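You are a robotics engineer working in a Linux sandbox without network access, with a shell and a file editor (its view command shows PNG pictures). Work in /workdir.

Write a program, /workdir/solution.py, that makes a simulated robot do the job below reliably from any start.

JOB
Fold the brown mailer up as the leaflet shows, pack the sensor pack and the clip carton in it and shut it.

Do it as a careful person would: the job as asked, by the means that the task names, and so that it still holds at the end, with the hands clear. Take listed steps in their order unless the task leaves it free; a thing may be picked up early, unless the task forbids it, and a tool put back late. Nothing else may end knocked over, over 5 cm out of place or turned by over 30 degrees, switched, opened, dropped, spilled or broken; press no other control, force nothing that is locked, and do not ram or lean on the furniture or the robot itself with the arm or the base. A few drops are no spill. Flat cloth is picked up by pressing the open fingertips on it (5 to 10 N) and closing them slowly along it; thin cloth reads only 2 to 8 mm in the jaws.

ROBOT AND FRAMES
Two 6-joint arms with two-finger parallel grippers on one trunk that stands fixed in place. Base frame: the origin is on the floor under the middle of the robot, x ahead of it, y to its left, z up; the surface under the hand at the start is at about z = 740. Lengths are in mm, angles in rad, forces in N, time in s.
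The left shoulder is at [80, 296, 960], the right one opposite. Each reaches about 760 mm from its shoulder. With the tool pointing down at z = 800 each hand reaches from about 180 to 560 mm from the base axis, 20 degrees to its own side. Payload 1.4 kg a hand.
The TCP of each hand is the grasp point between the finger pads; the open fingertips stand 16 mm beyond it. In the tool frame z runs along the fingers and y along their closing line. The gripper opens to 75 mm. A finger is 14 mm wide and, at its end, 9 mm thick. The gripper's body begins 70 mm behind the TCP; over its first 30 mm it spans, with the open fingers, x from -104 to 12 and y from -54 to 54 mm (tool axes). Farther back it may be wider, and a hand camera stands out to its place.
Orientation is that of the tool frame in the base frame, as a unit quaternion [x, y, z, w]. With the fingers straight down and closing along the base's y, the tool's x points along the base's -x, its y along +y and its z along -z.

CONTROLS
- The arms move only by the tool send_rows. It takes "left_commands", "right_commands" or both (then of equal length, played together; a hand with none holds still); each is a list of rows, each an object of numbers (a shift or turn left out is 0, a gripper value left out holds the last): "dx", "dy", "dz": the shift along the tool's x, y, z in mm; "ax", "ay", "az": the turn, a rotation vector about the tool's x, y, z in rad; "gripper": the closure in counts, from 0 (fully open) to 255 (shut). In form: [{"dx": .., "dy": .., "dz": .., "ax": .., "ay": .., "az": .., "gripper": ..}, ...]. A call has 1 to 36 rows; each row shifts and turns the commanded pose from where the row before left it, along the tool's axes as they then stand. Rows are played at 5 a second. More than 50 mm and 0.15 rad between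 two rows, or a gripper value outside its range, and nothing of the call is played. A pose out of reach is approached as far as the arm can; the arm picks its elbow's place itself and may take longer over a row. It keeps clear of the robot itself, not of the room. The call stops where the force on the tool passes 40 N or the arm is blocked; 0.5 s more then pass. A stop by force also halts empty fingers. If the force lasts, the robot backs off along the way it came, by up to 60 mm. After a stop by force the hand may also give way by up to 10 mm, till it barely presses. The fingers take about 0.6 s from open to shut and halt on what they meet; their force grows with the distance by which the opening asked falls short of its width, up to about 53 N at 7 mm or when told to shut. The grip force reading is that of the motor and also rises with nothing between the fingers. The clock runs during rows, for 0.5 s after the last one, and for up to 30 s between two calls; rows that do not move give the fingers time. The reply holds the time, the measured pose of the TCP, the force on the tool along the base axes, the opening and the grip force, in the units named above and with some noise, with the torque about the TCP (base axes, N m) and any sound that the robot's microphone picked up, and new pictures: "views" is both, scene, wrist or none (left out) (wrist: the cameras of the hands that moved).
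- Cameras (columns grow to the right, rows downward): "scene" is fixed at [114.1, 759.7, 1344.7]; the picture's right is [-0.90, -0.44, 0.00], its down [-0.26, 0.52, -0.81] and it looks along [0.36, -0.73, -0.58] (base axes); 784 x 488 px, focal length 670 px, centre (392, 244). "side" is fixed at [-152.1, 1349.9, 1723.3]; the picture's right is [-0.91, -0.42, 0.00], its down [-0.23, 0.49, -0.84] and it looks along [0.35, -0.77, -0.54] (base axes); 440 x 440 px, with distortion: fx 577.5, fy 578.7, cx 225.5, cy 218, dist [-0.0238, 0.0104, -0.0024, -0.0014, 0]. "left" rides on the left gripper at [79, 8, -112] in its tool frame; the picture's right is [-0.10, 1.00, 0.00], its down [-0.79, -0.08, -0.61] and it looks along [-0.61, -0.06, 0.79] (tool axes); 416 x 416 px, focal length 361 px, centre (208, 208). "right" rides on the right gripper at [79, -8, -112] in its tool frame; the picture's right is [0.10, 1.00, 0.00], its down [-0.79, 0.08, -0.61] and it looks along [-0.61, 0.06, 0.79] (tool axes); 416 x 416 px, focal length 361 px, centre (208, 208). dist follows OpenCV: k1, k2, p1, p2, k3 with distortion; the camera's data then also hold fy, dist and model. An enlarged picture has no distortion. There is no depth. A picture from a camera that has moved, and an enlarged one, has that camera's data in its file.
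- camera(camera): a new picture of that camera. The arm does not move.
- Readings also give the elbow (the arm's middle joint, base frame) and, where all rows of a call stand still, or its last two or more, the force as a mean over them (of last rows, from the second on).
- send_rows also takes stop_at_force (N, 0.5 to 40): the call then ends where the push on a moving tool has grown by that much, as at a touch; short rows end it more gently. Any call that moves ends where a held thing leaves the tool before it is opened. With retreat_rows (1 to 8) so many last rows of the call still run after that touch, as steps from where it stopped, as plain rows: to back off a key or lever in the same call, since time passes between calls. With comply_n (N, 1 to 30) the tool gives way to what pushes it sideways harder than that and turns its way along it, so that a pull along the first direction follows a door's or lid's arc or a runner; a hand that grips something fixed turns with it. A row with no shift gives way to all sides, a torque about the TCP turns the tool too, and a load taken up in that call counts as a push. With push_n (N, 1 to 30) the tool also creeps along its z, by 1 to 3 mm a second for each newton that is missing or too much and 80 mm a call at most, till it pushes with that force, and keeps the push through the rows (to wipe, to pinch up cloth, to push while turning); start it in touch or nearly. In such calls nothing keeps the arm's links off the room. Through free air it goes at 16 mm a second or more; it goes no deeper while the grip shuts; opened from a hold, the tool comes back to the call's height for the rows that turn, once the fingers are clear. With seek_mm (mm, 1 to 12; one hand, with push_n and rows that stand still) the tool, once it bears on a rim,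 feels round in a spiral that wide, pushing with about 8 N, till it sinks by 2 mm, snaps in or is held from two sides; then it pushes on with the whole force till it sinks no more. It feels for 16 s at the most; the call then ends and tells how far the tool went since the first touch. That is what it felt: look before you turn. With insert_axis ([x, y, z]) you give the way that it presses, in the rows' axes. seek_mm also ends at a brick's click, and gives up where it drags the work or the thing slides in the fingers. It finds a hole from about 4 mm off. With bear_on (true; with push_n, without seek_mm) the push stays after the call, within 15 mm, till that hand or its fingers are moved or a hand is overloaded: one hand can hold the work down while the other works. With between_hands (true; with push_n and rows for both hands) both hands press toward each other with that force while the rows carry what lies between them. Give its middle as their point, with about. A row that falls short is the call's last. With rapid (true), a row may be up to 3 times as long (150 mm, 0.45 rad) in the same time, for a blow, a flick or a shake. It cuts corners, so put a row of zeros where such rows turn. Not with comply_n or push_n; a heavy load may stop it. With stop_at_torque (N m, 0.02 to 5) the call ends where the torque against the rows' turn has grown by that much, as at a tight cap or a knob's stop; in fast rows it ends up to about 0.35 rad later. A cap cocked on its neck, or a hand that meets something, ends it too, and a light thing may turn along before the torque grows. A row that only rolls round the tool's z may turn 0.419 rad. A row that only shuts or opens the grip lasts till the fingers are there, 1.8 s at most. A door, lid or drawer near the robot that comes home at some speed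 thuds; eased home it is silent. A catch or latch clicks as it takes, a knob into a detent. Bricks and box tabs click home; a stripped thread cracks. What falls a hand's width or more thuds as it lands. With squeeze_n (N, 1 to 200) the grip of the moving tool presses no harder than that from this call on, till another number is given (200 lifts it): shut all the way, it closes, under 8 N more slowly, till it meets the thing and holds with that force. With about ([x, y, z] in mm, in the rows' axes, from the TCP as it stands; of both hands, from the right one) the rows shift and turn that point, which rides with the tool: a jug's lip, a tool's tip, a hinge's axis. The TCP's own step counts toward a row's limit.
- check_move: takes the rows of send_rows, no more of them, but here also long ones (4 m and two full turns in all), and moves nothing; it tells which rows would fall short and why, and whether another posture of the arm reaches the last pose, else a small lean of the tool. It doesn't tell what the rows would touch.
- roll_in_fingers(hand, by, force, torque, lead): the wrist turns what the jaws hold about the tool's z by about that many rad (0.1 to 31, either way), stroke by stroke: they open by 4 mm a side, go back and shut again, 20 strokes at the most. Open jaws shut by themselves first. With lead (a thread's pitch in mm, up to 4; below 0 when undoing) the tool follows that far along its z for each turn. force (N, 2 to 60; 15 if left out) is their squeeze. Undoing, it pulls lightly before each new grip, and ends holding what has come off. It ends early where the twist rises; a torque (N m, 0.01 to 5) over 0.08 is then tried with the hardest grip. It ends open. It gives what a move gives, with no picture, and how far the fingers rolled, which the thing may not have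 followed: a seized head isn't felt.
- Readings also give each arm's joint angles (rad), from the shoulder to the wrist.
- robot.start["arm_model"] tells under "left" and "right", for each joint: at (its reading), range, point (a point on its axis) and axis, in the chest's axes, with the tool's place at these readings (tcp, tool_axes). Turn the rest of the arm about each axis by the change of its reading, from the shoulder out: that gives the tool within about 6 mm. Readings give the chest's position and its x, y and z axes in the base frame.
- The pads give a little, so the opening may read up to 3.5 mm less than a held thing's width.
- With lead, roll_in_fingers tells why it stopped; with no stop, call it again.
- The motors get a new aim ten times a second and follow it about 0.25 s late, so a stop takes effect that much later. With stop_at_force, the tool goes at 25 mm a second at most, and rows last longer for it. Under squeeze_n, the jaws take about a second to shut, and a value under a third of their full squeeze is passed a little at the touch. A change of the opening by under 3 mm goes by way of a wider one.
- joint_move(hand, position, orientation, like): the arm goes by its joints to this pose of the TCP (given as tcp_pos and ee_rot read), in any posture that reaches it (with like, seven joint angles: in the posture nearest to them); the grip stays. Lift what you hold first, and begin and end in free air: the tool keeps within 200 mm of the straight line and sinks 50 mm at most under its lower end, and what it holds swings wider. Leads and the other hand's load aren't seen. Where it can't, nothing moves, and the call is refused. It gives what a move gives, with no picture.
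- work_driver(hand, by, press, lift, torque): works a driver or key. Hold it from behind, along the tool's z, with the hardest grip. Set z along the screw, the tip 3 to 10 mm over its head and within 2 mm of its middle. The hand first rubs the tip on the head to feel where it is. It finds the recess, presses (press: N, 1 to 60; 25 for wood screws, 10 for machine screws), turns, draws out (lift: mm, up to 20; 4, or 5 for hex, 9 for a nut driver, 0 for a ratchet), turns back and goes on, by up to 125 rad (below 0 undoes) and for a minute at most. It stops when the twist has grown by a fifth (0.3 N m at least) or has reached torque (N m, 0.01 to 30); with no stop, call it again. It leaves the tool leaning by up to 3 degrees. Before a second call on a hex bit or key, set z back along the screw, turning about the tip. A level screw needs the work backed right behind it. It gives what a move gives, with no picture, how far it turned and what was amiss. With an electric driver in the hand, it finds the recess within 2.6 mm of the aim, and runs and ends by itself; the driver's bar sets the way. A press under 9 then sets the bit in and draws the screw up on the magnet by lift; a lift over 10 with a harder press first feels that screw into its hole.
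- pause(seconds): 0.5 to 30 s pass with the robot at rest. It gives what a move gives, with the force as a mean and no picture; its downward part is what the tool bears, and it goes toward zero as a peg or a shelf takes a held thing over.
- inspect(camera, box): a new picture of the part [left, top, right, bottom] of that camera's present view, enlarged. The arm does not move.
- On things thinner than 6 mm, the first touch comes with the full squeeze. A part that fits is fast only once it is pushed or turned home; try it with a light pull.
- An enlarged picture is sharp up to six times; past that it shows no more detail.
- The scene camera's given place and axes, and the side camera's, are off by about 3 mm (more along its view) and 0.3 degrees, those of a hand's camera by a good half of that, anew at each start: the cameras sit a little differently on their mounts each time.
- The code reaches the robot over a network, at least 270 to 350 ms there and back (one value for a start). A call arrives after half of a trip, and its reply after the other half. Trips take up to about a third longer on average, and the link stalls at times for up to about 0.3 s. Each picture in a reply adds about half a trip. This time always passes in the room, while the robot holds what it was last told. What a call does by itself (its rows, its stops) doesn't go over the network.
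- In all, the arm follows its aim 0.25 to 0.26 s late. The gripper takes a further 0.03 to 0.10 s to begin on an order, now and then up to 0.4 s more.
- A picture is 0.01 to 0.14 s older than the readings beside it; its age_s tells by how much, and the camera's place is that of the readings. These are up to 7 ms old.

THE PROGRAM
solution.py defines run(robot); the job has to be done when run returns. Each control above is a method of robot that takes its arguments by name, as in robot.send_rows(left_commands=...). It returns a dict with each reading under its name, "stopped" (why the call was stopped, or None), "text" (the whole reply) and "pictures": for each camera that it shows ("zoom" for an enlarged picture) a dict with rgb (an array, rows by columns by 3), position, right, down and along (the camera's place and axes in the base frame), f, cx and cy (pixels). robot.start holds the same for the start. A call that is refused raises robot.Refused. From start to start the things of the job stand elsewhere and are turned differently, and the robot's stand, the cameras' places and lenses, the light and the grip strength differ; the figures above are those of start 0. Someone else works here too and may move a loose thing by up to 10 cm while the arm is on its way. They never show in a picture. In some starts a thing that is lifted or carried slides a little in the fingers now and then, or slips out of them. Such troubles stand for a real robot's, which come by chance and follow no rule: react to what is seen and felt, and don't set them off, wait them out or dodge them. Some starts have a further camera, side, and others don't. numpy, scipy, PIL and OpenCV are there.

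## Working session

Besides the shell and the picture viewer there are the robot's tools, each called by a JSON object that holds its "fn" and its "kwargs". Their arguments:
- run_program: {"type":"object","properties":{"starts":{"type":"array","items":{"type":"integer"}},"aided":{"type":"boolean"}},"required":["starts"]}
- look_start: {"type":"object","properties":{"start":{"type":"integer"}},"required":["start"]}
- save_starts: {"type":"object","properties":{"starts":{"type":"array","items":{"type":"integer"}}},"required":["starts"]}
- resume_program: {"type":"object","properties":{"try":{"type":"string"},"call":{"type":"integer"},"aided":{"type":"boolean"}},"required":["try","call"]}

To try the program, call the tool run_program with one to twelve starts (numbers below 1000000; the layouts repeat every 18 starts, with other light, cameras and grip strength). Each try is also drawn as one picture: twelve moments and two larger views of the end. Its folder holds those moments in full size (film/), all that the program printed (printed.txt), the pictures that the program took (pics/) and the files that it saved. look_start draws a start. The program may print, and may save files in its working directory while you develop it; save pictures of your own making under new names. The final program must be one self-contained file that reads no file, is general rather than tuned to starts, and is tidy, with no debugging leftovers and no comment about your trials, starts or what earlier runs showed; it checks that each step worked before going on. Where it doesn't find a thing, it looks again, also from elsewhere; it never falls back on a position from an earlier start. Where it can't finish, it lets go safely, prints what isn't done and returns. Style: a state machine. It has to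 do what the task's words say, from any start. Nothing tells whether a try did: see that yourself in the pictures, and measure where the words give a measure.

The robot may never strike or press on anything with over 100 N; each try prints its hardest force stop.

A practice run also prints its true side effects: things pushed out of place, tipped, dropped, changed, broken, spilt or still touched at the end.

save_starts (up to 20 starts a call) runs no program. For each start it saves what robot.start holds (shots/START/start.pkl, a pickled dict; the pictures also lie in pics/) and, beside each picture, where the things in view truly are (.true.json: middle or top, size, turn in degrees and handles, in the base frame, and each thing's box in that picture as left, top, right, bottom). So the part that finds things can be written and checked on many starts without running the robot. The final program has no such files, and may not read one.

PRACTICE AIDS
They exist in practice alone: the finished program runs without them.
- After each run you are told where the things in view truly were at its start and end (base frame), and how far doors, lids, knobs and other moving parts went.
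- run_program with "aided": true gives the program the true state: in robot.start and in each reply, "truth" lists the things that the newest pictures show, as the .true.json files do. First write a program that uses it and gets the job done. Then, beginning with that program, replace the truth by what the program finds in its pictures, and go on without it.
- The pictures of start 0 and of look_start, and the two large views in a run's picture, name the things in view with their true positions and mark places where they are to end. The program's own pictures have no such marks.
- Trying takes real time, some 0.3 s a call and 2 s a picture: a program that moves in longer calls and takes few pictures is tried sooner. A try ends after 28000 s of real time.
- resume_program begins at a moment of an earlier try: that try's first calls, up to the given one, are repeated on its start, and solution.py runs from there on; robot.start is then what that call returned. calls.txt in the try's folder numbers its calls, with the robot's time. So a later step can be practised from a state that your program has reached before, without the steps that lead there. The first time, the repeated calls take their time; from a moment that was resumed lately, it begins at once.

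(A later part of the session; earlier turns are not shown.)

```bash
cd /workdir && cat src/a_arm.py src/b_hands.py
```

```text
"""Folds the mailer as its leaflet shows, packs the sensor pack and the clip carton in it, and shuts it.

The job is a state machine (Job.run): each state does one step, looks at the result and names the next state.
Lengths are in mm and forces in N; the mailer's angles are in degrees, the joints' in rad.
"""
from collections import Counter
from dataclasses import dataclass, replace
from functools import lru_cache, partial
from itertools import product

import cv2
import numpy as np
from scipy.spatial.distance import cdist
from scipy.spatial.transform import Rotation

# ---------------------------------------------------------------- geometry

TABLE_Z = 740.0
UP = np.array([0, 0, 1.0])
DOWN = np.diag([-1.0, 1.0, -1.0])


def unit(v):
    return np.asarray(v, float) / np.linalg.norm(v)


def rot(v):
    return cv2.Rodrigues(np.array(v, float))[0]


def rotvec(R):
    return Rotation.from_matrix(R).as_rotvec()


def rot_z(a):
    c, s = np.cos(a), np.sin(a)
    return np.array([[c, -s, 0], [s, c, 0], [0, 0, 1.0]])


def heading(v):
    return np.degrees(np.arctan2(v[1], v[0]))


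def wrap(degrees, period=360):
    return (degrees + period / 2) % period - period / 2


def tool(azimuth, tilt=0.0, roll=0.0):
    """Fingers down, leaning by tilt so that they point toward azimuth; roll is about the vertical before the lean (degrees)."""
    az, t, r = np.radians([azimuth, tilt, roll])
    return rot_z(az) @ rot([0, -t, 0]) @ rot_z(r) @ DOWN


def best(options, score):
    """The option with the highest score, and that score."""
    return max(((option, score(option)) for option in options), key=lambda pair: pair[1])


# ---------------------------------------------------------------- the arms

SIDE = {'left': 1.0, 'right': -1.0}
OTHER = {'left': 'right', 'right': 'left'}
Q_LO = np.array([-2.583, -1.536, 0.035, -1.536, 0.035, -2.059])
Q_HI = np.array([3.019, 2.059, 3.054, 1.536, 3.107, 2.059])
Q_REF = np.array([0, 0, np.pi / 2, np.pi / 2, np.pi / 2, 0])
LINK_MASS = np.array([0, 1.47, 0.98, 0.47, 0.4, 0.7])


def chain(hand, q):
    """A point on each joint's axis and the TCP, the axes, and the tool's orientation."""
    s = SIDE[hand]
    pts = np.array([[60, 0, 919.1], [80, 0, 960], [80, 0, 1224], [325, 0, 1284], [325, 0, 1210], [325, 0, 1174.7], [281, 0, 1043.7]])
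    pts[:, 1] = 300 * s
    axes = np.array([[0, 0, -s], [0, 1, 0], [0, 1, 0], [0, 1, 0], [s, 0, 0], [0, 0, s]], float)
    R = DOWN
    for j in range(6):
        turn = rot(axes[j] * (q[j] - Q_REF[j]))
        pts[j + 1:] = (pts[j + 1:] - pts[j]) @ turn.T + pts[j]
        axes[j + 1:] = axes[j + 1:] @ turn.T
        R = turn @ R
    return pts, axes, R


def fk(hand, q):
    pts, _, R = chain(hand, q)
    return pts[6], R


def ik(hand, p, R):
    """Joint angles for a tool pose and how far inside the joints' ranges they lie (below 0: out of reach)."""
    s = SIDE[hand]
    w = p - R @ [44.0, 0, 166.3] - [60, 300 * s, 960]
    yaw = np.arctan2(w[1], w[0])
    T = rot_z(-yaw) @ R
    z = T[:, 2]
    pitch = np.arctan2(-z[0], -z[2])
    lean = np.arcsin(np.clip(z[1], -1, 1))
    rest = (rot([0, pitch, 0]) @ rot([lean, 0, 0])).T @ T @ DOWN.T
    roll = np.arctan2(rest[1, 0], rest[0, 0])
    r = np.hypot(w[0], w[1]) - 20 + 74 * np.sin(pitch)
    h = w[2] + 74 * np.cos(pitch)
    a, b, d = 264.0, np.hypot(245, 60), np.hypot(r, h)
    bend = np.arccos(np.clip((d * d - a * a - b * b) / (2 * a * b), -1, 1))
    q2 = np.arctan2(r, h) - np.arctan2(b * np.sin(bend), a + b * np.cos(bend))
    q3 = bend + np.arctan2(60, 245)
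    q = np.array([-s * yaw, q2, q3, pitch + np.pi - q2 - q3, np.pi / 2 + s * lean, s * roll])
    return q, min((q - Q_LO).min(), (Q_HI - q).min(), (a + b - d) / 100)


def foot_pose(hand, error):
    """The turn and shift by which an arm's foot stands off its nominal place."""
    foot, turn = np.array([60, 300 * SIDE[hand], 919.0]), rot(error[9:])
    return turn, foot + error[6:9] - turn @ foot


def true_fk(hand, q, error):
    """As fk, for an arm with this error: six joint offsets, and the shift and turn of its foot."""
    (p, R), (turn, shift) = fk(hand, q + error[:6]), foot_pose(hand, error)
    return shift + turn @ p, turn @ R


def true_ik(hand, p, R, error):
    turn, shift = foot_pose(hand, error)
    return ik(hand, turn.T @ (p - shift), turn.T @ R)[0] - error[:6]


def weight_torque(hand, q):
    pts, axes, R = chain(hand, q)
    centres = np.vstack([pts[0], (pts[1:4] + pts[2:5]) / 2, pts[5], pts[6] + R @ [-40, 0, -90]])
    masses = np.cumsum(LINK_MASS[::-1])[::-1, None]
    levers = np.cumsum((LINK_MASS[:, None] * centres)[::-1], 0)[::-1] - masses * pts[:6]
    return (axes * np.cross(levers / 1000, -9.81 * UP)).sum(1)


@lru_cache
def tool_balls(opening):
    half = opening / 2
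    rail = max(32, half + 3)
    parts = [((0, y, 8), (-4, y + 10 * np.sign(y), -55), 7.5) for y in (-half - 3, half + 3)]
    parts += [((-8, y, 0), (-90, y + 8 * np.sign(y), -58), 8) for y in (-half - 4, half + 4)]
    parts += [((x, -rail, -78), (x, rail, -78), 15) for x in (-6, -48, -88)]
    parts += [((-44, 0, -100), (-44, 0, -175), 31), ((-85, 0, -95), (-85, 0, -100), 15)]
    parts += [((0, 0, -120), (82, 0, -118), 12), ((82, 0, -116), (84, 0, -118), 19)]
    return np.vstack([np.linspace(a, b, 7) for a, b, _ in parts]), np.repeat([r for _, _, r in parts], 7)


def arm_balls(hand, p, R, opening=0.0):
    """The gripper and the arm behind it as balls: centres and radii."""
    pts, axes, _ = chain(hand, ik(hand, p, R)[0])
    out = axes[4] * SIDE[hand]
    links = [np.linspace(a, b, 7) for a, b in ((pts[4] + 35 * out, pts[4] + 62 * out), (pts[3], pts[4]), (pts[2], pts[3]))]
    C, r = tool_balls(round(opening))
    return np.vstack([p + C @ R.T] + links), np.r_[r, np.repeat([45, 50, 45], 7)]


def ball_gap(a, b):
    return (cdist(a[0], b[0]) - a[1][:, None] - b[1]).min()


# ---------------------------------------------------------------- moving the hands

STIFFNESS = np.array([80, 80, 80, 10, 10, 10.0])
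FRICTION_LAG = np.radians([0.15, 0.45, 0.4, 0.25, 0.14, 0.16])
DRIFT_GAIN = np.array([0.5, 0.25, 0.25, 0.35, 0.5, 0.5])
FLEX = 0.1
TIP = (0.0, 0.0, 16.0)
ROW_KEYS = ('dx', 'dy', 'dz', 'ax', 'ay', 'az')


class Snag(Exception):
    """A step did not go as planned."""


@dataclass
class Way:
    """The tool's point `at` lies at `p` and pushes with `push`; with `opening`, the fingers follow along."""
    p: np.ndarray
    R: np.ndarray
    push: np.ndarray = (0.0, 0.0, 0.0)
    at: np.ndarray = TIP
    opening: float = None

    def tcp(self):
        return self.p - self.R @ self.at

    def shifted(self, by, push=(0.0, 0.0, 0.0)):
        return replace(self, p=self.p + by, push=push)

    def backed(self, by):
        return self.shifted(-by * self.R[:, 2])

    def toward(self, other, u):
        start = self.tcp() + self.R @ other.at
        R = self.R @ rot(u * rotvec(self.R.T @ other.R))
        opening = None if None in (self.opening, other.opening) else (1 - u) * self.opening + u * other.opening
        return Way(start + u * (other.p - start), R, (1 - u) * np.array(self.push) + u * np.array(other.push), other.at, opening)


def joint_line(hand, start, end):
    a, b = (ik(hand, w.tcp(), w.R)[0] for w in (start, end))
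    n = int(np.abs((b - a) / [0.08, 0.08, 0.08, 0.12, 0.12, 0.13]).max()) + 1
    return [Way(*fk(hand, a + (b - a) * (k + 1) / n), at=(0, 0, 0)) for k in range(n - 1)] + [end]


def compliance(hand, way):
    """How far the tool's point gives way, in mm for each N."""
    pts, axes, _ = chain(hand, ik(hand, way.tcp(), way.R)[0])
    levers = np.cross(axes, way.p - pts[:6])
    return levers.T / STIFFNESS @ levers / 1000


class Hands:
    """Moves the tools in true coordinates, allowing for the joints' offsets, softness and friction."""

    def __init__(self, robot):
        self.robot, self.reply, self.clicks = robot, robot.start, 0
        self.offset = {h: np.zeros(12) for h in SIDE}
        self.command, self.goal, self.lag = {}, {}, {}
        self.opening = {h: self.gap(h) for h in SIDE}
        for hand in SIDE:
            self.resync(hand)

    def reading(self, hand):
        return np.array(self.reply[hand + '_tcp_pos'], float), Rotation.from_quat(self.reply[hand + '_ee_rot']).as_matrix()

    def joints(self, hand):
        """The joint angles with their flex under weight and load, but without their offsets."""
        q = ik(hand, *self.reading(hand))[0]
        return q + FLEX * (weight_torque(hand, q) / STIFFNESS + q - ik(hand, *self.command[hand])[0])

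    def pose(self, hand):
        return true_fk(hand, self.joints(hand), self.offset[hand])

    def point(self, hand, at=TIP):
        p, R = self.pose(hand)
        return p + R @ at

    def gap(self, hand):
        return self.reply[hand + '_finger_gap']

    def resync(self, hand):
        self.command[hand] = self.reading(hand)
        self.goal[hand] = Way(self.point(hand), self.pose(hand)[1])
        self.lag[hand] = np.zeros(6)

    def recalibrate(self, hand, offset):
        self.offset[hand] = offset
        self.goal[hand] = Way(self.point(hand), self.pose(hand)[1])

    def move(self, step, settle=0, **ways):
        """Straight lines through the given ways, `step` mm a row; two hands go in time with each other."""
        ways = {h: w if isinstance(w, list) else [w] for h, w in ways.items()}
        paths, last = {h: [] for h in ways}, {h: replace(self.goal[h], opening=self.opening[h]) for h in ways}
        for i in range(max(map(len, ways.values()))):
            ahead = {h: w[min(i, len(w) - 1)] for h, w in ways.items()}
            need = [[np.linalg.norm(w.p - last[h].toward(w, 0).p) / step,
                     np.linalg.norm(rotvec(last[h].R.T @ w.R)) / min(0.12, step / 80),
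                     np.linalg.norm(np.subtract(w.push, last[h].push)) / 2.5,
                     0 if None in (w.opening, last[h].opening) else abs(w.opening - last[h].opening) / step] for h, w in ahead.items()]
            n = max(1, int(np.ceil(np.max(need) - 0.01)))
            for hand, way in ahead.items():
                paths[hand] += [last[hand].toward(way, (k + 1) / n) for k in range(n)]
            last = ahead
        self._play(paths, step <= 15, settle)

    def swing(self, hand, *ways):
        """A quick move through free air, straight in the joints from each pose to the next."""
        legs = zip((self.goal[hand],) + ways, ways)
        self._play({hand: [w for a, b in legs for w in joint_line(hand, a, b) + [b]]}, False, 1)
        aim, reached = ik(hand, *self.command[hand])[0], ik(hand, *self.reading(hand))[0]
        self.command[hand] = fk(hand, aim + DRIFT_GAIN * np.clip(reached - aim, -0.03, 0.03))

    def grip(self, squeeze=200, **openings):
        self._send({h: [self._closure(h, w)] for h, w in openings.items()}, squeeze_n=squeeze)

    def wait(self, seconds):
        self.reply = self.robot.pause(seconds=seconds)

    def picture(self, *hands):
        self._send({h: [{'dx': 0.0}] * 2 for h in hands}, views='wrist')
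        return self.reply['pictures']

    def _closure(self, hand, opening):
        self.opening[hand] = opening
        return {'gripper': float(np.clip(255 * (1 - opening / 75), 0, 255))}

    def _aim(self, hand, way, slow):
        """The pose to command so that the tool comes to lie, and push, as the way says."""
        before, q = (true_ik(hand, w.tcp(), w.R, self.offset[hand]) for w in (self.goal[hand], way))
        self.lag[hand] = np.clip(self.lag[hand] + 2 * (q - before), -FRICTION_LAG, FRICTION_LAG)
        self.goal[hand] = replace(way, opening=None)
        pts, axes, _ = chain(hand, q)
        torque = np.cross(axes, pts[6] + way.R @ way.at - pts[:6]) @ way.push / 1000
        give = ((1 + FLEX) * torque - FLEX * weight_torque(hand, q)) / STIFFNESS
        return fk(hand, q + slow * self.lag[hand] + give)

    def _play(self, paths, slow, settle):
        rows = {h: [] for h in paths}
        for ways in zip(*paths.values()):
            steps = {}
            for hand, way in zip(paths, ways):
                (p0, R0), (p1, R1) = self.command[hand], self._aim(hand, way, slow)
                steps[hand] = R0.T @ (p1 - p0), rotvec(R0.T @ R1)
                self.command[hand] = p1, R1
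            n = max(int(max(np.linalg.norm(d) / 49, np.linalg.norm(a) / 0.149)) + 1 for d, a in steps.values())
            for (hand, (d, a)), way in zip(steps.items(), ways):
                rows[hand] += [dict(zip(ROW_KEYS, np.r_[rot(a * i / n).T @ d / n, a / n].tolist())) for i in range(n)]
                if way.opening is not None and abs(way.opening - self.opening[hand]) > 3.2:
                    rows[hand][-1].update(self._closure(hand, way.opening))
        self._send({h: r + [{'dx': 0.0}] * settle for h, r in rows.items()})

    def _send(self, rows, **options):
        for i in range(0, max(map(len, rows.values())), 36):
            try:
                self.reply = self.robot.send_rows(**{h + '_commands': r[i:i + 36] for h, r in rows.items()}, **options)
                self.clicks += self.reply['text'].count('click')
                trouble = self.reply['stopped'] or ('out of reach' in self.reply['text'] and 'a pose was out of reach')
            except self.robot.Refused as refusal:
                trouble = refusal
            if trouble:
                for hand in rows:
                    self.resync(hand)
                raise Snag('the arm was stopped: %s' % trouble)
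```

```bash
cd /workdir && cat src/c_model.py src/e_plan.py
```

```text
# ---------------------------------------------------------------- the mailer and the items
# The mailer's frame lies in the middle of its base: x toward its right wall, y toward its back wall and lid.

SIGN = {'R': 1.0, 'L': -1.0}
HAND_AT = {'R': 'right', 'L': 'left'}
ITEM_SIZE = {'sensor pack': (105.0, 50.0, 17.0), 'clip carton': (75.0, 46.0, 17.0)}


def die_cut():
    """For each panel of the blank: its parent, a point and the axis of its crease, and its outline."""
    notch = [(10 * np.cos(a), -111.3 + 10 * np.sin(a)) for a in np.linspace(np.pi, 0, 6)]
    corner = [(51.5 + 22 * np.cos(a), 246.3 + 22 * np.sin(a)) for a in np.linspace(0, np.pi / 2, 5)]
    ear = [(83.3, 55.5), (129.5, 55.5), (133, 59.5), (133, 93.5), (108.5, 107.5), (83.3, 109.5)]
    panels = {
        'base': (None, (0, 0), (1, 0), [(85.7, -53.5), (85.7, 53.5), (-85.7, 53.5), (-85.7, -53.5)]),
        'front': ('base', (0, -53.5), (-1, 0), [(83.3, -111.3), (83.3, -53.5), (-83.3, -53.5), (-83.3, -111.3)] + notch),
        'back': ('base', (0, 53.5), (1, 0), [(83.3, 53.5), (83.3, 111.4), (-83.3, 111.4), (-83.3, 53.5)]),
        'lid': ('back', (0, 111.4), (1, 0), [(77.6, 111.4), (77.6, 216.2), (-77.6, 216.2), (-77.6, 111.4)]),
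        'tuck': ('lid', (0, 216.2), (1, 0), [(73.5, 216.2)] + corner + [(-x, y) for x, y in corner[::-1]] + [(-73.5, 216.2)]),
    }
    for side, s in (('R', 1), ('L', -1)):
        flaps = {
            'front_ear': ('front', 83.3, [(x, -y) for x, y in ear[::-1]]),
            'back_ear': ('back', 83.3, ear),
            'outer': ('base', 85.7, [(85.7, -54.3), (143.8, -54.3), (143.8, 54.3), (85.7, 54.3)]),
            'top': ('outer' + side, 143.8, [(143.8, -51.3), (148.8, -51.1), (148.8, 51.1), (143.8, 51.3)]),
            'inner': ('top' + side, 148.8, [(148.8, -51.1), (205, -48.5), (205, 48.5), (148.8, 51.1)]),
            'wing': ('lid', 77.6, [(77.6, 113), (88, 115), (103, 125), (116, 140.5), (127.3, 158), (127.3, 194), (77.6, 211)]),
        }
        for name, (parent, x, outline) in flaps.items():
            panels[name + side] = (parent, (s * x, 0), (0, -s), [(s * u, v) for u, v in outline][::s])
    return {name: (parent, np.array([*hinge, 1.0]), np.array([*axis, 0.0]), np.array(outline, float))
            for name, (parent, hinge, axis, outline) in panels.items()}


def inside(poly, pts):
    a, b = poly, np.roll(poly, -1, 0)
    x, y = pts[..., 0, None], pts[..., 1, None]
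    crossings = ((a[:, 1] > y) != (b[:, 1] > y)) & (x < (b[:, 0] - a[:, 0]) * (y - a[:, 1]) / (b[:, 1] - a[:, 1] + 1e-12) + a[:, 0])
    return crossings.sum(-1) % 2 == 1


def rim(poly, gap):
    """Points along an outline, and its outward normals there."""
    pts, normals = [], []
    for a, b in zip(poly, np.roll(poly, -1, 0)):
        n, t = max(1, round(np.linalg.norm(b - a) / gap)), unit(b - a)
        pts += [(*(a + (b - a) * (i + 0.5) / n), 1.0) for i in range(n)]
        normals += [(t[1], -t[0], 0.0)] * n
    return np.array(pts), np.array(normals)


def surface(poly, gap=10.0):
    """Points all over a panel."""
    grid = np.array(list(product(*[np.arange(a + gap / 2, b, gap) for a, b in zip(poly.min(0), poly.max(0))], [1.0]))).reshape(-1, 3)
    return np.vstack([rim(poly, 0.7 * gap)[0], grid[inside(poly, grid)]])


PANELS = die_cut()
SURFACES = {name: surface(panel[3]) for name, panel in PANELS.items()}
RIMS = {name: rim(panel[3], 3.5) for name, panel in PANELS.items()}


class Placed:
    """Something that lies flat at a place, turned by yaw."""

    def __init__(self, centre, yaw, z=TABLE_Z):
        self.centre, self.yaw = np.array([centre[0], centre[1], z], float), wrap(yaw)

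    def axes(self):
        return rot_z(np.radians(self.yaw))

    def way(self, x, y, z=0.0):
        return self.axes() @ [x, y, z]

    def at(self, x, y, z=0.0):
        return self.centre + self.way(x, y, z)

    def local(self, p):
        return (p - self.centre) @ self.axes()

    def near(self, other, mm, degrees, period=360):
        return np.linalg.norm(self.centre - other.centre) < mm and abs(wrap(self.yaw - other.yaw, period)) < degrees


class Mailer(Placed):
    """Where the mailer lies and how far each panel is folded."""

    def __init__(self, centre, yaw, angle=None):
        super().__init__(centre, yaw)
        self.angle = dict(angle or dict.fromkeys(PANELS, 0.0))

    def folded(self, **angles):
        return Mailer(self.centre, self.yaw, {**self.angle, **angles})

    def moved(self, centre, yaw):
        return Mailer(centre, yaw, self.angle)

    def frames(self):
        """For each panel, the turn and shift that take its flat outline to its place in the room."""
        out = {'base': (self.axes(), self.centre)}
        for name, (parent, hinge, axis, _) in PANELS.items():
            if parent:
                (R, t), turn = out[parent], rot(axis * np.radians(self.angle[name]))
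                out[name] = R @ turn, t + R @ (hinge - turn @ hinge)
        return out

    def on(self, name, x, y, z=1.0):
        R, t = self.frames()[name]
        return t + R @ [x, y, z]

    def normal(self, name):
        """The normal of a panel's inner face."""
        return self.frames()[name][0][:, 2]

    def points(self):
        return np.vstack([t + SURFACES[name] @ R.T for name, (R, t) in self.frames().items()])

    def raised(self):
        pts = self.points()
        return pts[pts[:, 2] > TABLE_Z + 4]


def item_points(name, place):
    """Points over the top of an item."""
    length, width, height = ITEM_SIZE[name]
    return np.array([place.at(length * u, width * v, height) for u in np.linspace(-0.5, 0.5, 7) for v in (-0.5, 0, 0.5)])


# ---------------------------------------------------------------- shaping the moves

CREASE_STIFFNESS = 0.0135


def support(R, direction):
    """The point of the shut fingertips that leads when they move in this direction."""
    x, y, _ = np.tanh(8 * (direction @ R))
    return np.array([7 * x, 9 * y, 16.0])


def sole(R):
    return support(R, -UP)


def tool_gap(way, opening, cloud):
    """The least distance from the gripper, apart from its very tips, to these points."""
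    x, y, z = ((cloud - way.tcp()) @ way.R).T
    s, y = 16 - z, np.abs(y)
    between = opening / 2 - y if opening else -y - 99
    fingers = 16 - s, s - 81, x - 7, -(x + 7 + s) / 1.41, y - opening / 2 - np.interp(s, (25, 81), (9, 29)), between
    body = 81 - s, s - 118, x - 12, -x - 104, y - max(45, opening / 2 + 17)
    wrist = 103 - s, s - 230, np.hypot(x + 44, y) - 32
    camera = 112 - s, s - 160, -x, x - 103, y - 28
    return min(np.max(part, 0).min() for part in (fingers, body, wrist, camera))


def looking_at(target, R, distance):
    """The pose in which the hand's camera looks past the fingertips at `target` from this far."""
    return Way(np.asarray(target) - distance * R @ unit([-0.5, 0.0, 0.86]), R, at=(79.0, 0.0, -112.0))


def leaning(box, sideways, forward, roll=0):
    """The tool pointing down, its wrist leaning toward the mailer's right and toward its front (degrees)."""
    return rot(box.way(0, np.radians(sideways))) @ tool(box.yaw + 90, forward, roll)


def on_face(box, name, x, y, R, force):
    """The fingertips pressing on a panel's outer face."""
    return Way(box.on(name, x, y, 0), R, force * box.normal(name), support(R, box.normal(name)))


def wall_grasp(box, x, roll, skew, raised=0.0, lean=0.0):
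    """The pinch on the upright front wall, with the base raised about the back crease and the wall leaning back."""
    crease = box.at(x, 53.5 - 107 * np.cos(np.radians(raised)), 1 + 107 * np.sin(np.radians(raised)))
    turn = rot(np.radians(-lean) * box.way(1, 0))
    return Way(crease + 30 * turn @ UP, turn @ tool(box.yaw + roll, skew))


def linkage_push(point, creases, moments, axis):
    """The force at a point that gives these moments (N mm) at two parallel creases."""
    levers = np.cross(axis, point - np.array(creases))
    return levers.T @ np.linalg.solve(levers @ levers.T + 40 * np.eye(2), moments)


class Flap:
    """A panel turning on its crease, seen in the section that lies `along` mm from the middle of the crease."""

    def __init__(self, box, name, along=0.0):
        parent, hinge, axis, outline = PANELS[name]
        (R, t), out = box.frames()[parent], np.cross(UP, axis)
        depth = (outline - hinge[:2]) @ out[:2]
        span = outline[np.abs(depth) < 1] @ np.abs(axis[:2])
        self.hinge = t + R @ (hinge + np.abs(axis) * (span.mean() + along))
        self.out, self.up, self.length = R @ out, R[:, 2], depth.max()
        self.stiffness, self.rest = CREASE_STIFFNESS * np.ptp(span), box.angle[name]

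    def moment(self, angle):
        return self.stiffness * np.clip(angle - self.rest, 0, 0.45 * angle + 4)

    def ray(self, angle):
        return np.cos(np.radians(angle)) * self.out + np.sin(np.radians(angle)) * self.up

    def turn(self, tilt, roll, skew=0):
        """The tool with the flat of its fingers toward the crease, leaning away from it by tilt and along it by skew."""
        return rot(np.radians(skew) * self.out) @ tool(heading(-self.out), tilt, roll)

    def face(self, R, angle, radius, load=1.0, bite=0.0):
        """The fingertips on the panel's outer face; while it is flatter than the fingers, its edge lies on their flat."""
        normal = self.ray(angle + 90)
        if normal @ R[:, 2] < 0:
            grip = 2.5 * np.clip(-4 * (normal @ R[:, 2]) - 2.2, 0, 1) * self.ray(angle)
            at = support(R, -self.out) - (self.length - radius) * UP
            return Way(self.hinge + self.length * self.ray(angle), R, load * (self.moment(angle) / self.length * normal - grip), at)
        push = load * self.moment(angle) / radius * (normal - bite * self.ray(angle))
        return Way(self.hinge + radius * self.ray(angle) - normal, R, push, support(R, normal - 0.5 * self.out * (angle < 90)))

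    def arc(self, R, start, end, radius, load=1.0, bite=0.0):
        return [self.face(R, a, radius, load, bite) for a in np.linspace(start, end, int(abs(end - start) / 12) + 2)]

    def edge(self, R, angle, beyond=0.0, down=0.0, inward=0.0):
        """The fingertips against the panel's free edge."""
        push = -down * UP - inward * self.ray(angle) + self.moment(angle) / self.length * self.ray(angle + 90)
        return Way(self.hinge + (self.length + beyond) * self.ray(angle) - UP, R, push, support(R, -self.out))


def rolling_ways(box, side):
    """The ways that push a side panel up and curl it over the ears; halfway the other finger comes to lie on the outer wall."""
    s = SIGN[side]

    def contact(outer, curl, lean, opening=None):
        top = min(0.8 * curl, 100)
        shape = box.folded(**{'outer' + side: outer, 'top' + side: top, 'inner' + side: curl - top})
        R, normal = leaning(box, s * lean, 10 * (outer + curl > 190)), shape.normal('inner' + side)
        inward, steep = np.sign(box.way(-s, 0) @ R[:, 1]), normal @ R[:, 2] > 0
        point = shape.on('inner' + side, s * (188 if steep else 205), -5, 0)
        if opening is None:
            opening = (shape.on('outer' + side, s * 120, 0, 0) - point) @ box.way(s, 0) / np.cos(np.radians(lean))
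        at = (0, inward * (opening / 2 + 4.5) + 4.5 * np.tanh(8 * normal @ R[:, 1]), 16 if steep else 1)
        creases, moments = [shape.on('outer' + side, s * x, 0) for x in (85.7, 143.8)], (0.66 * outer + 6, 0.62 * top + 6)
        push = linkage_push(point, creases, moments, box.way(0, -s)) * min(1, outer / 40) if outer + curl < 160 else -2 * UP
        return Way(point, R, push, at, opening)

    outer, curl = box.angle['outer' + side], box.angle['top' + side] + box.angle['inner' + side]
    marks = [(28, 36, 42, 0), (44, 42, 42, 30), (60, 46, 42, 64), (78, 52, 42, 64), (92, 62, 42, 64),
             (95, 76, 36), (95, 92, 27), (93, 108, 14), (91, 124, 0), (90, 140, 0)]
    marks = [(max(m[0], outer), max(m[1], curl), *m[2:]) for m in marks if m[0] + m[1] > min(outer + curl + 25, 190)]
    return [contact(*m) for m in [(outer, curl, 42, 0), (outer + 12, curl + 8, 42, 0)] + marks]
```

```bash
cd /workdir && sed -n 1,440p src/f_job.py
```

```text
# ---------------------------------------------------------------- the job

PLATFORM = (165.0, 865.0)
PACKING_PLACE = Placed((420, 0), -90)
SEARCH_SPOTS = [(400, 350), (400, -330), (420, 0), (520, 200), (520, -200), (280, 200), (280, -200), (500, 480), (500, -450)]
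EARS = {side: ('back_ear' + side, 'front_ear' + side) for side in SIGN}
SIDE_WALL = {side: ('outer' + side, 'top' + side, 'inner' + side) for side in SIGN}


class Mover:
    """Gets the hands about without touching anything, and looks at the work."""

    def __init__(self, robot):
        self.hands = Hands(robot)
        self.eyes = Eyes(robot, self.hands)
        self.box, self.items = None, {}
        self.depth = 585.0

    def obstacles(self, *shapes):
        """Points of the items and of the card's raised parts, as it is and in these further shapes."""
        card = [box.raised() for box in (self.box,) + shapes if box]
        return np.vstack([np.zeros((0, 3))] + card + [item_points(*item) for item in self.items.items()])

    def room(self, hand, way, opening=0.0, things=(), other=()):
        """How much room (mm) a pose leaves to the joints' ends, the robot, the table, the leaflet, things and the other arm."""
        margin = 250 * ik(hand, way.tcp(), way.R)[1]
        if margin < 0:
            return margin - 100
        C, r = arm_balls(hand, way.tcp(), way.R, opening)
        off_tip = np.linalg.norm(C - way.tcp() - way.R @ TIP, axis=1) > 42 + opening / 5
        gaps = [margin,
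                (np.hypot(np.maximum(C[:, 0] - PLATFORM[0], 0), np.maximum(C[:, 2] - PLATFORM[1], 0)) - r).min(),
                2 * (C[:, 2] - r - TABLE_Z)[off_tip].min(),
                (self.depth + 10 + 0.3 * (C[:, 2] - TABLE_Z) - C[:, 0] - r).min()]
        if len(things):
            gaps += [2 * tool_gap(way, opening, things), (cdist(C[-21:], things).min(1) - r[-21:]).min()]
        return min(gaps + [ball_gap((C, r), balls) - 5 for balls in other])

    def least_room(self, hand, ways, *surroundings):
        return min(self.room(hand, way, *surroundings) for way in ways)

    def travel(self, hand, way):
        """Brings a hand to a pose by the shortest way that clears the work and the other arm."""
        hands = self.hands
        start, other = hands.goal[hand].shifted(0), hands.goal[OTHER[hand]]
        around = hands.gap(hand), self.obstacles(), [arm_balls(OTHER[hand], other.tcp(), other.R, hands.gap(OTHER[hand]))]

        def lifted(w, height, along):
            back = unit(UP - along * w.R[:, 2])
            return w.shifted(max(0, TABLE_Z + height - (w.tcp() + w.R @ TIP)[2]) / back[2] * back)

        need, found = min(self.least_room(hand, [start, way], *around), 35) - 3, []
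        for height, along in [(0, 0)] + list(product((90, 130, 170, 210, 250), (0, 3))):
            route = [lifted(start, height, along), lifted(way, height, along), way] if height else [way]
            poses = [w for a, b in zip([start] + route, route) for w in joint_line(hand, a, b)]
            found.append((self.least_room(hand, poses, *around), route))
            if found[-1][0] > need:
                break
        score, route = max(found, key=lambda pair: pair[0])
        say('tight %s %.0f need %.0f' % (hand, score, need), when=score < 6)
        hands.swing(hand, *route)

    def rest(self, *hands):
        for hand in hands or SIDE:
            way = Way(np.array([300, 340 * SIDE[hand], 930.0]), DOWN)
            if np.linalg.norm(self.hands.goal[hand].tcp() - way.tcp()) > 20:
                self.travel(hand, way)

    def rise(self, hand, by=70):
        goal = self.hands.goal[hand]
        self.hands.move(6, **{hand: [goal.shifted(0), goal.shifted(10 * UP)]})
        self.hands.move(25, **{hand: goal.shifted(by * UP)})

    def let_go(self, hand):
        self.hands.grip(**{hand: 40})
        self.hands.move(12, **{hand: self.hands.goal[hand].backed(50)})
        self.rest(hand)

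    def back_off(self):
        """Frees the hands from whatever they touch."""
        hands = self.hands
        for hand in SIDE:
            try:
                if hands.point(hand)[2] < TABLE_Z + 185:
                    hands.resync(hand)
                    hands.grip(**{hand: min(75, hands.gap(hand) + 14)})
                    hands.move(8, **{hand: hands.goal[hand].backed(30).shifted(12 * UP)})
            except Snag as snag:
                print('backing off:', snag)
        for hand in SIDE:
            try:
                self.rest(hand)
            except Snag as snag:
                print('backing off:', snag)

    def views_from(self, hand, ways):
        self.rest(OTHER[hand])
        views = []
        for way in ways:
            self.travel(hand, way)
            views += self.eyes.hand_views(hand)
        return views

    def look(self, panels):
        """Looks at the mailer from both sides and from the front, and fits its place and the angles of these panels."""
        self.rest()
        self.hands.grip(left=0, right=0)
        target, things, views = self.box.points().mean(0) + 25 * UP, self.obstacles(), []
        for hand, s in SIDE.items():
            ways = []
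            for azimuth, distance in ((-80, 410), (-15, 380)):
                options = [(looking_at(target, tool(s * azimuth + turn, tilt), distance + more), abs(turn) / 3 + abs(tilt - 20) / 2 + more / 8)
                           for turn in (-25, 0, 25) for tilt in (10, 20, 35) for more in (0, 50)]
                ways.append(best(options, lambda o: min(self.room(hand, o[0], 0, things), 45) - o[1])[0][0])
            views += self.views_from(hand, ways)
        self.rest()
        self.box = self.eyes.fit_mailer(views, self.box, panels)

    def overlook(self, hand, target):
        """A pose from which the hand's camera looks steeply down on a place."""
        things = self.obstacles()
        options = [(looking_at(target, tool(azimuth, tilt), 340), tilt) for azimuth in range(-90, 91, 30) for tilt in (-15, 0, 15, 30)]
        return best(options, lambda o: min(self.room(hand, o[0], 75, things), 40) - o[1] / 3)[0][0]

    def find(self, name):
        """Looks for an item where it was last seen, and then all over the table."""
        last = [self.items.pop(name).centre] if name in self.items else []
        for spot in last + [np.array([x, y, TABLE_Z]) for x, y in SEARCH_SPOTS]:
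            hand = 'left' if spot[1] > 0 else 'right'
            self.hands.grip(**{hand: 75})
            place = self.eyes.spot_item(name, self.views_from(hand, [self.overlook(hand, spot)]), self.box, self.items)
            if place:
                self.items[name] = place
                return place
        raise Snag('the %s is nowhere to be seen' % name)

    def survey(self):
        """Finds the flat blank and the items, and measures the arms' offsets on the blank's outline."""
        hands, eyes = self.hands, self.eyes
        hands.grip(left=0, right=0)
        self.rest()
        views = eyes.fixed_views()
        for hand, s in SIDE.items():
            views += self.views_from(hand, [looking_at((420, y, TABLE_Z), tool(azimuth * s, 5), 400) for y, azimuth in ((300 * s, 0), (50 + 30 * s, -45))])
        box = eyes.search_blank(views)
        eyes.calibrate(views, box, (45, 35, 25, 16, 10, 6, 4))
        self.depth = max(self.depth, box.points()[:, 0].max() + 15)
        close = [view for hand in SIDE for view in self.views_from(hand, self.calibration_ways(hand, box))]
        quality = eyes.calibrate(views + close, box, (16, 10, 6, 4, 3, 3))
        say('quality %.2f' % quality)
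        if quality < 0.4:
            raise Snag('the blank is not seen clearly')
        self.box = box
        for name in ITEM_SIZE:
            place = eyes.spot_item(name, views, box, self.items)
            if place:
                self.items[name] = place
            self.depth = max(self.depth, self.find(name).centre[0] + 60)

    def calibration_ways(self, hand, box, count=10):
        """Poses that show the blank to the hand's camera, as unlike each other as can be."""
        options = []
        for k, (azimuth, tilt, roll) in enumerate(product(range(-150, 151, 30), (5, 25, 45), range(-135, 181, 45))):
            way = looking_at(box.at(0, 40), tool(azimuth, tilt, roll), (230, 330)[k % 2])
            if way.p[2] > TABLE_Z + 0.55 * (230, 330)[k % 2] and way.tcp()[2] > TABLE_Z + 85 and self.room(hand, way) > 35:
                options.append(way)
        if not options:
            return []
        q = np.array([ik(hand, w.tcp(), w.R)[0] for w in options])
        chosen = [int(np.linalg.norm(q - q.mean(0), axis=1).argmin())]
        while len(chosen) < min(count, len(options)):
            chosen.append(int(cdist(q, q[chosen]).min(1).argmax()))
        return [options[i] for i in sorted(chosen, key=lambda i: q[i, 5])]


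class Folder(Mover):
    """The steps of the job, one method each."""

    def touch_down(self, hand, way, force, height=70):
        """Sets the fingertips down from above and keeps them pressed; tells how much higher than expected they met something."""
        self.travel(hand, way.shifted(height * UP))
        self.hands.move(20, **{hand: way.shifted(18 * UP)})
        self.hands.move(5, settle=1, **{hand: [way.shifted(-3 * UP), way.shifted(-2 * UP, -force * UP)]})
        return self.hands.point(hand, sole(way.R))[2] - (way.tcp() + way.R @ sole(way.R))[2]

    def holding_way(self, hand, points, work, things):
        """The roomiest way to press on one of these points while the other hand goes through `work`, and its room."""
        other = [arm_balls(OTHER[hand], w.tcp(), w.R) for w in work]
        turns = [tool(azimuth, tilt, roll) for azimuth in range(-150, 151, 25) for tilt in (15, 30, 45) for roll in (-90, -45, 0, 45, 90)]
        way, _ = best((Way(p, R, at=sole(R)) for p in points for R in turns),
                      lambda w: min(40, self.room(hand, w, 0, things, other)) - 10 * w.R[2, 2])
        say('holder %.0f' % self.room(hand, way, 0, things, other), when=self.room(hand, way, 0, things, other) < 15)
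        return way, self.room(hand, way, 0, things, other)

    def pry(self, hand, flap, R, to):
        """Raises the edge of a flat flap by friction, while the other hand holds the blank."""
        hands = self.hands
        level = self.touch_down(hand, flap.edge(R, 0, 12), 3, 50)
        flap.hinge = flap.hinge + np.clip(level, -3, 3) * UP
        hands.move(3, settle=1, **{hand: [flap.edge(R, 0, 0, 3, 3), flap.edge(R, 0, 0, 3, 5.5)]})
        say('edge %.1f' % level, hand)
        hands.move(2, **{hand: [flap.edge(R, 0, 0, 0, 3.5), flap.edge(R, 500 / flap.length, 0, 0, 3)]})
        hands.move(flap.length / 15, **{hand: [flap.edge(R, a, 0, 0, 3) for a in np.linspace(12, to, 5)]})
        say('pried', hand)
        hands.move(10, **{hand: hands.goal[hand].shifted(min(6.4 * flap.length ** 0.5, flap.length - 25) * flap.out)})
        hands.move(20, **{hand: hands.goal[hand].shifted(40 * UP)})
        self.rise(OTHER[hand])

    # ---- getting hold of the blank

    def front_plan(self, tilts, path, end):
        """The best hand, section of the front wall and tool for this path, the other hand's hold, and the room that they have."""
        box, things, plans = self.box, self.obstacles(self.box.folded(front=end)), []

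        def score(hand, along, tilt, roll, skew):
            wall = Flap(box, 'front', along)
            ways = path(wall, wall.turn(tilt, roll, skew))
            digging = max(0, -wall.out @ compliance(hand, ways[0]) @ UP) * (tilt < 0)
            room = self.least_room(hand, ways, 0, things[things[:, 2] < TABLE_Z + 18] if not box.angle['front'] else ())
            return min(room, 35) - 20 * digging - abs(tilt - tilts[0]) / 4 - abs(skew) / 4 - abs(along) / 20

        for hand in SIDE:
            (along, *turn), room = best(product((-55, -35, 35, 55), tilts, (90, -90), (-20, 0, 20)), lambda o: score(hand, *o))
            if room > 0:
                wall = Flap(box, 'front', along)
                points = [box.at(x, y, 2) for x in (-50, 0, 50) for y in ((-10, 0) if end < 90 else (0, 12))]
                hold, hold_room = self.holding_way(OTHER[hand], points, path(wall, wall.turn(*turn)), things)
                plans.append((min(room, hold_room), hand, wall, wall.turn(*turn), hold))
                say('plan %s %s %s %.0f %.0f' % (hand, along, turn, room, hold_room))
        return max(plans, key=lambda plan: plan[0], default=(-99,) * 5)

    def prying_plan(self):
        return self.front_plan((-8, -18), lambda wall, R: [wall.edge(R, 0, 12), wall.edge(R, 52), wall.edge(R, 52, 30).shifted(40 * UP)], 52)

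    def raising_plan(self):
        return self.front_plan((35, 18, 0), lambda wall, R: [wall.face(R, 20, 42).shifted(15 * wall.out)] + wall.arc(R, 20, 118, 42)[::3], 118)

    def pry_front(self):
        room, hand, wall, R, hold = self.prying_plan()
        if min(room, self.raising_plan()[0]) < 12:
            return self.drag_blank()
        self.touch_down(OTHER[hand], hold, 11)
        self.pry(hand, wall, R, 52)
        self.box = self.box.folded(front=20)

    def raise_front(self):
        """Folds the front wall so far that it stays up as a handle."""
        room, hand, wall, R, hold = self.raising_plan()
        if room < 0:
            return self.drag_blank()
        hands, start = self.hands, wall.face(R, wall.rest, 42, 0)
        self.touch_down(OTHER[hand], hold, 10)
        self.travel(hand, start.shifted(18 * wall.out + 45 * UP))
        hands.move(10, **{hand: start.shifted(12 * wall.out)})
        hands.move(4, settle=1, **{hand: wall.arc(R, wall.rest, 118, 42)})
        say('118', hand)
        hands.move(8, **{hand: wall.arc(R, 118, 55, 44, 0)})
        hands.move(15, **{hand: hands.goal[hand].shifted(15 * wall.out + 60 * UP)})
        self.box = self.box.folded(front=58)
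        self.rise(OTHER[hand])

    def drag_blank(self):
        """Pushes the flat blank by an edge, so that its front wall comes where the hands have room."""
        box, things, options = self.box, self.obstacles(), []
        flat, middle = box.points(), box.points().mean(0)
        for name in ('innerR', 'innerL', 'wingR', 'wingL', 'tuck'):
            for point, normal in zip(*rim(PANELS[name][3], 20)):
                p, d = box.at(*point[:2]), -box.way(*normal)
                if cdist([p - 22 * d], flat).min() < 19:
                    continue
                spin = np.cross(p - middle, d)[2] / 130 ** 2
                shift = 90 / (1 + (130 * spin) ** 2)
                after = box.moved(middle + shift * d + rot_z(shift * spin) @ (box.centre - middle), box.yaw + np.degrees(shift * spin))
                edge = after.at(0, -111)
                cost = np.hypot(edge[0] - 400, max(0, abs(edge[1]) - 250)) + 5 * max(0, after.points()[:, 0].max() + 10 - self.depth)
                options += [(hand, Way(p, R, at=support(R, d)), d, after, cost)
                            for hand in SIDE for R in (tool(heading(d), tilt, roll) for tilt in (-8, 5) for roll in (90, -90))]

        def score(option):
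            hand, way, d, _, cost = option
            room = self.least_room(hand, [way.shifted(-14 * d), way.shifted(90 * d)], 0, things)
            return 10 * min(room - 25, 0) - 200 * max(0, d @ compliance(hand, way) @ UP) - cost

        (hand, way, d, after, _), _ = best(options, score)
        self.touch_down(hand, way.shifted(-14 * d), 3, 50)
        self.hands.move(4, settle=1, **{hand: [way.shifted(s * d, 2.5 * d - 3 * UP) for s in (0, 90)]})
        say('dragged', hand)
        self.hands.move(6, **{hand: way.shifted(80 * d + 6 * UP)})
        self.rise(hand)
        self.box = after

    def pinch_front(self, hand, x, roll, skew):
        """Takes hold of the raised front wall and sets it upright."""
        hands, box = self.hands, self.box

        def grasp(lean):
            way = wall_grasp(box, x, roll, skew, 0, lean)
            return way.shifted(box.way(0, 1) * (box.local(box.on('front', x, -93))[1] - box.local(way.tcp())[1]))

        lean = np.clip(box.angle['front'] - 90, -25, 10)
        share, _ = best((1, 0.5, 0), lambda u: min(self.least_room(hand, [grasp(u * lean), grasp(u * lean).backed(55)], 55), 12) + u)
        way = grasp(share * lean)
        hands.grip(**{hand: 55})
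        self.travel(hand, way.backed(55))
        hands.move(10, settle=1, **{hand: way})
        hands.grip(30, **{hand: 0})
        hands.move(8, **{hand: wall_grasp(box, x, roll, skew)})
        say('pinched', hand)

    def carry(self, goal):
        """Takes the mailer by its front wall toward the goal, as far as a wrist allows, keeping it off the leaflet."""
        box, places = self.box, []
        for u in np.linspace(0, 1, 11):
            place = box.moved(box.centre + u * (goal.centre - box.centre), box.yaw + u * wrap(goal.yaw - box.yaw))
            x, _, z = place.points().T
            over = (x - (z - TABLE_Z) / 2).max() + 12 - self.depth if 0 < u < 1 else 0
            places.append(place.moved(place.centre - [max(over, 0), 0, 0], place.yaw))
        lid = self.obstacles()
        lid = lid[box.local(lid)[:, 1] > 40]

        def reach(plan):
            hand, *grasp = plan
            rooms = [self.least_room(hand, [w, w.backed(55)], 40) for w in (wall_grasp(place, *grasp) for place in places)]
            rooms = np.minimum.accumulate(rooms + [-99]).clip(max=self.room(hand, wall_grasp(box, *grasp), 55, lid))
            count = (rooms > 15).sum()
            return count + np.clip(rooms[count - 1], 0, 50) / 60 + (30 - abs(grasp[2])) / 500

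        (hand, *grasp), count = best(product(SIDE, (-40, 40), (0, 180), (-15, 0, 15, 30)), reach)
        say('carry %s %s %.1f' % (hand, grasp, count))
        if count < 2:
            return self.drag_blank()
        ways = [wall_grasp(place, *grasp) for place in places[:int(count)]]
        self.pinch_front(hand, *grasp)
        self.hands.move(12, settle=2, **{hand: [w.shifted(3 * UP) for w in ways] + ways[-1:]})
        self.box = places[int(count) - 1].folded(front=max(box.angle['front'], 65))
        self.let_go(hand)

    # ---- the front and back walls, with the lid lying to one side

    def folding_place(self):
        s = -1 if abs(self.box.yaw) < 90 else 1
        return Placed((np.clip(self.depth - 215, 378, 392), 135 * s), 90 + 90 * s)

    def hands_at_walls(self):
        """The hands on the side of the front wall and of the lid, and the roll that points their fingers ahead."""
        return ('right', 'left', 0) if abs(self.box.yaw) < 90 else ('left', 'right', 180)

    def fold_back_wall(self):
        """Holds the back wall down and swings the base up against it."""
        hands, box, (hand, holder, roll) = self.hands, self.box, self.hands_at_walls()

        def arc(start, end, load=1.0):
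            ways = []
            for a in np.linspace(start, end, int(abs(end - start) / 10) + 2):
                ray, normal = (box.way(0, -np.cos(np.radians(t)), np.sin(np.radians(t))) for t in (a, a + 90))
                push = 0.022 * a * normal - np.interp(a, (30, 85, 110, 150), (0, 7.5, 7.5, 3.5)) * ray
                ways.append(wall_grasp(box, 0, roll, 35, a, 25 * max(0, a - 85) / 63).shifted(0, load * push))
            return ways

        upright = np.array([box.at(x, 53.5 + z / 8, z) for x in range(-200, 201, 10) for z in range(5, 110, 10)])
        hold, _ = self.holding_way(holder, [box.at(x, 85, 2) for x in (-40, 0, 40)], arc(0, 95)[::2], upright)
        self.pinch_front(hand, 0, roll, 35)
        self.touch_down(holder, hold, 10)
        hands.move(8, settle=1, **{hand: arc(0, 95)})
        say(95, hand)
        self.rise(holder, 15)
        hands.move(20, **{holder: hands.goal[holder].shifted(box.way(0, 120, 30))})
        self.rest(holder)
        hands.move(6, settle=1, **{hand: arc(95, 148)})
        say(148, hand)
        hands.wait(3)
        hands.move(8, settle=1, **{hand: arc(148, 70, 0.5)})
        hands.move(8, settle=1, **{hand: arc(70, 0, 0) + [wall_grasp(box, 0, roll, 35, 0, 25).shifted(0, -2 * UP)]})
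        hands.move(8, settle=1, **{hand: wall_grasp(box, 0, roll, 35, 0, -15)})
        self.box = box.folded(back=72, front=42)
        self.let_go(hand)

    def lean_lid_back(self):
        """Creases the lid backward, out of the hands' way, and with it pushes the back wall far past the upright."""
        hands, box, (holder, hand, roll) = self.hands, self.box, self.hands_at_walls()

        def grasp(back, lid, *moments):
            shape = box.folded(back=back, lid=lid)
            turn, crease = rot(np.radians(-min(42, 90 - back - lid)) * box.way(1, 0)), shape.on('lid', 0, 216.2)
            push = linkage_push(crease, [shape.on('back', 0, y) for y in (53.5, 111.4)], moments, box.way(1, 0))
            return Way(crease + 14 * turn @ UP, turn @ tool(box.yaw + roll, 35), push)

        def through(*marks):
            return [grasp(*m) for a, b in zip(marks, marks[1:]) for m in np.linspace(a, b, 4)[1:]]

        back, lid = box.angle['back'], box.angle['lid']
        start = grasp(back, lid, 0, 0)
        fold = through((back, lid, 0, 0), (back - 8, min(lid, 0) - 10, -30, -25), (back + 12, -45, 20, -55),
                       (115, -72, 100, -80), (140, -80, 150, -85), (158, -84, 260, -90))
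        hold, _ = self.holding_way(holder, [box.at(x, -32, 2) for x in (-50, 0, 50)], fold[::2], self.obstacles(box.folded(back=158, lid=-84)))
        self.touch_down(holder, hold, 10)
        hands.grip(**{hand: 55})
        self.travel(hand, start.backed(70))
        hands.move(12, settle=1, **{hand: start})
        hands.grip(30, **{hand: 0})
        say('tuck', hand)
        hands.move(5, settle=1, **{hand: fold})
        say('down', hand)
        hands.wait(8)
        hands.move(8, settle=1, **{hand: through((158, -84, 100, -50), (120, -70, 50, -40), (86, -44, 0, 0))})
        self.box = box.folded(back=85, lid=-44)
        self.let_go(hand)
        self.rise(holder)

    def fold_front_wall(self):
        """Folds the front wall so far past the upright that it springs back to it."""
        hands, box, (hand, holder, _) = self.hands, self.box, self.hands_at_walls()
        wall = Flap(box, 'front', -35 * SIDE[hand])
        R, _ = best((wall.turn(45, roll) for roll in (90, -90)), lambda R: self.least_room(hand, wall.arc(R, 45, 150, 44)))
        points = [box.at(x * SIDE[hand], y, 2) for x in (60, 40) for y in (0, 10)]
        hold, _ = self.holding_way(holder, points, wall.arc(R, 45, 120, 44)[::2], self.obstacles(box.folded(front=120)))
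        self.touch_down(holder, hold, 9)
        start = wall.face(R, wall.rest, 44, 0)
        self.travel(hand, start.shifted(40 * wall.out + 30 * UP))
        hands.move(12, **{hand: start.shifted(10 * wall.out)})
        hands.move(5, settle=1, **{hand: wall.arc(R, wall.rest, 125, 44, 1, 0.3)})
        self.rise(holder, 100)
        self.rest(holder)
        hands.move(4, settle=1, **{hand: [wall.face(R, a, r, 1, 0.6) for a, r in ((135, 42), (150, 38))]})
        hands.move(4, settle=1, **{hand: hands.goal[hand].shifted(0, -7 * UP)})
        say('front', hand)
        hands.wait(8)
        hands.move(6, **{hand: wall.arc(R, 150, 80, 44, 0)})
        hands.move(12, **{hand: hands.goal[hand].shifted(30 * wall.out + 50 * UP)})
        self.box = box.folded(front=86)

    # ---- the ears and the side walls, with the lid away from the robot

    def fold_ears(self, side):
        """Folds the ears of one side so far round that they spring back to the side's crease.

        The other hand presses on the base with open fingers, which also keep the walls from leaning in."""
        hands, box, hand, s = self.hands, self.box, HAND_AT[side], SIGN[side]
        R = tool(box.yaw + 90 + 90 * s, 46)
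```

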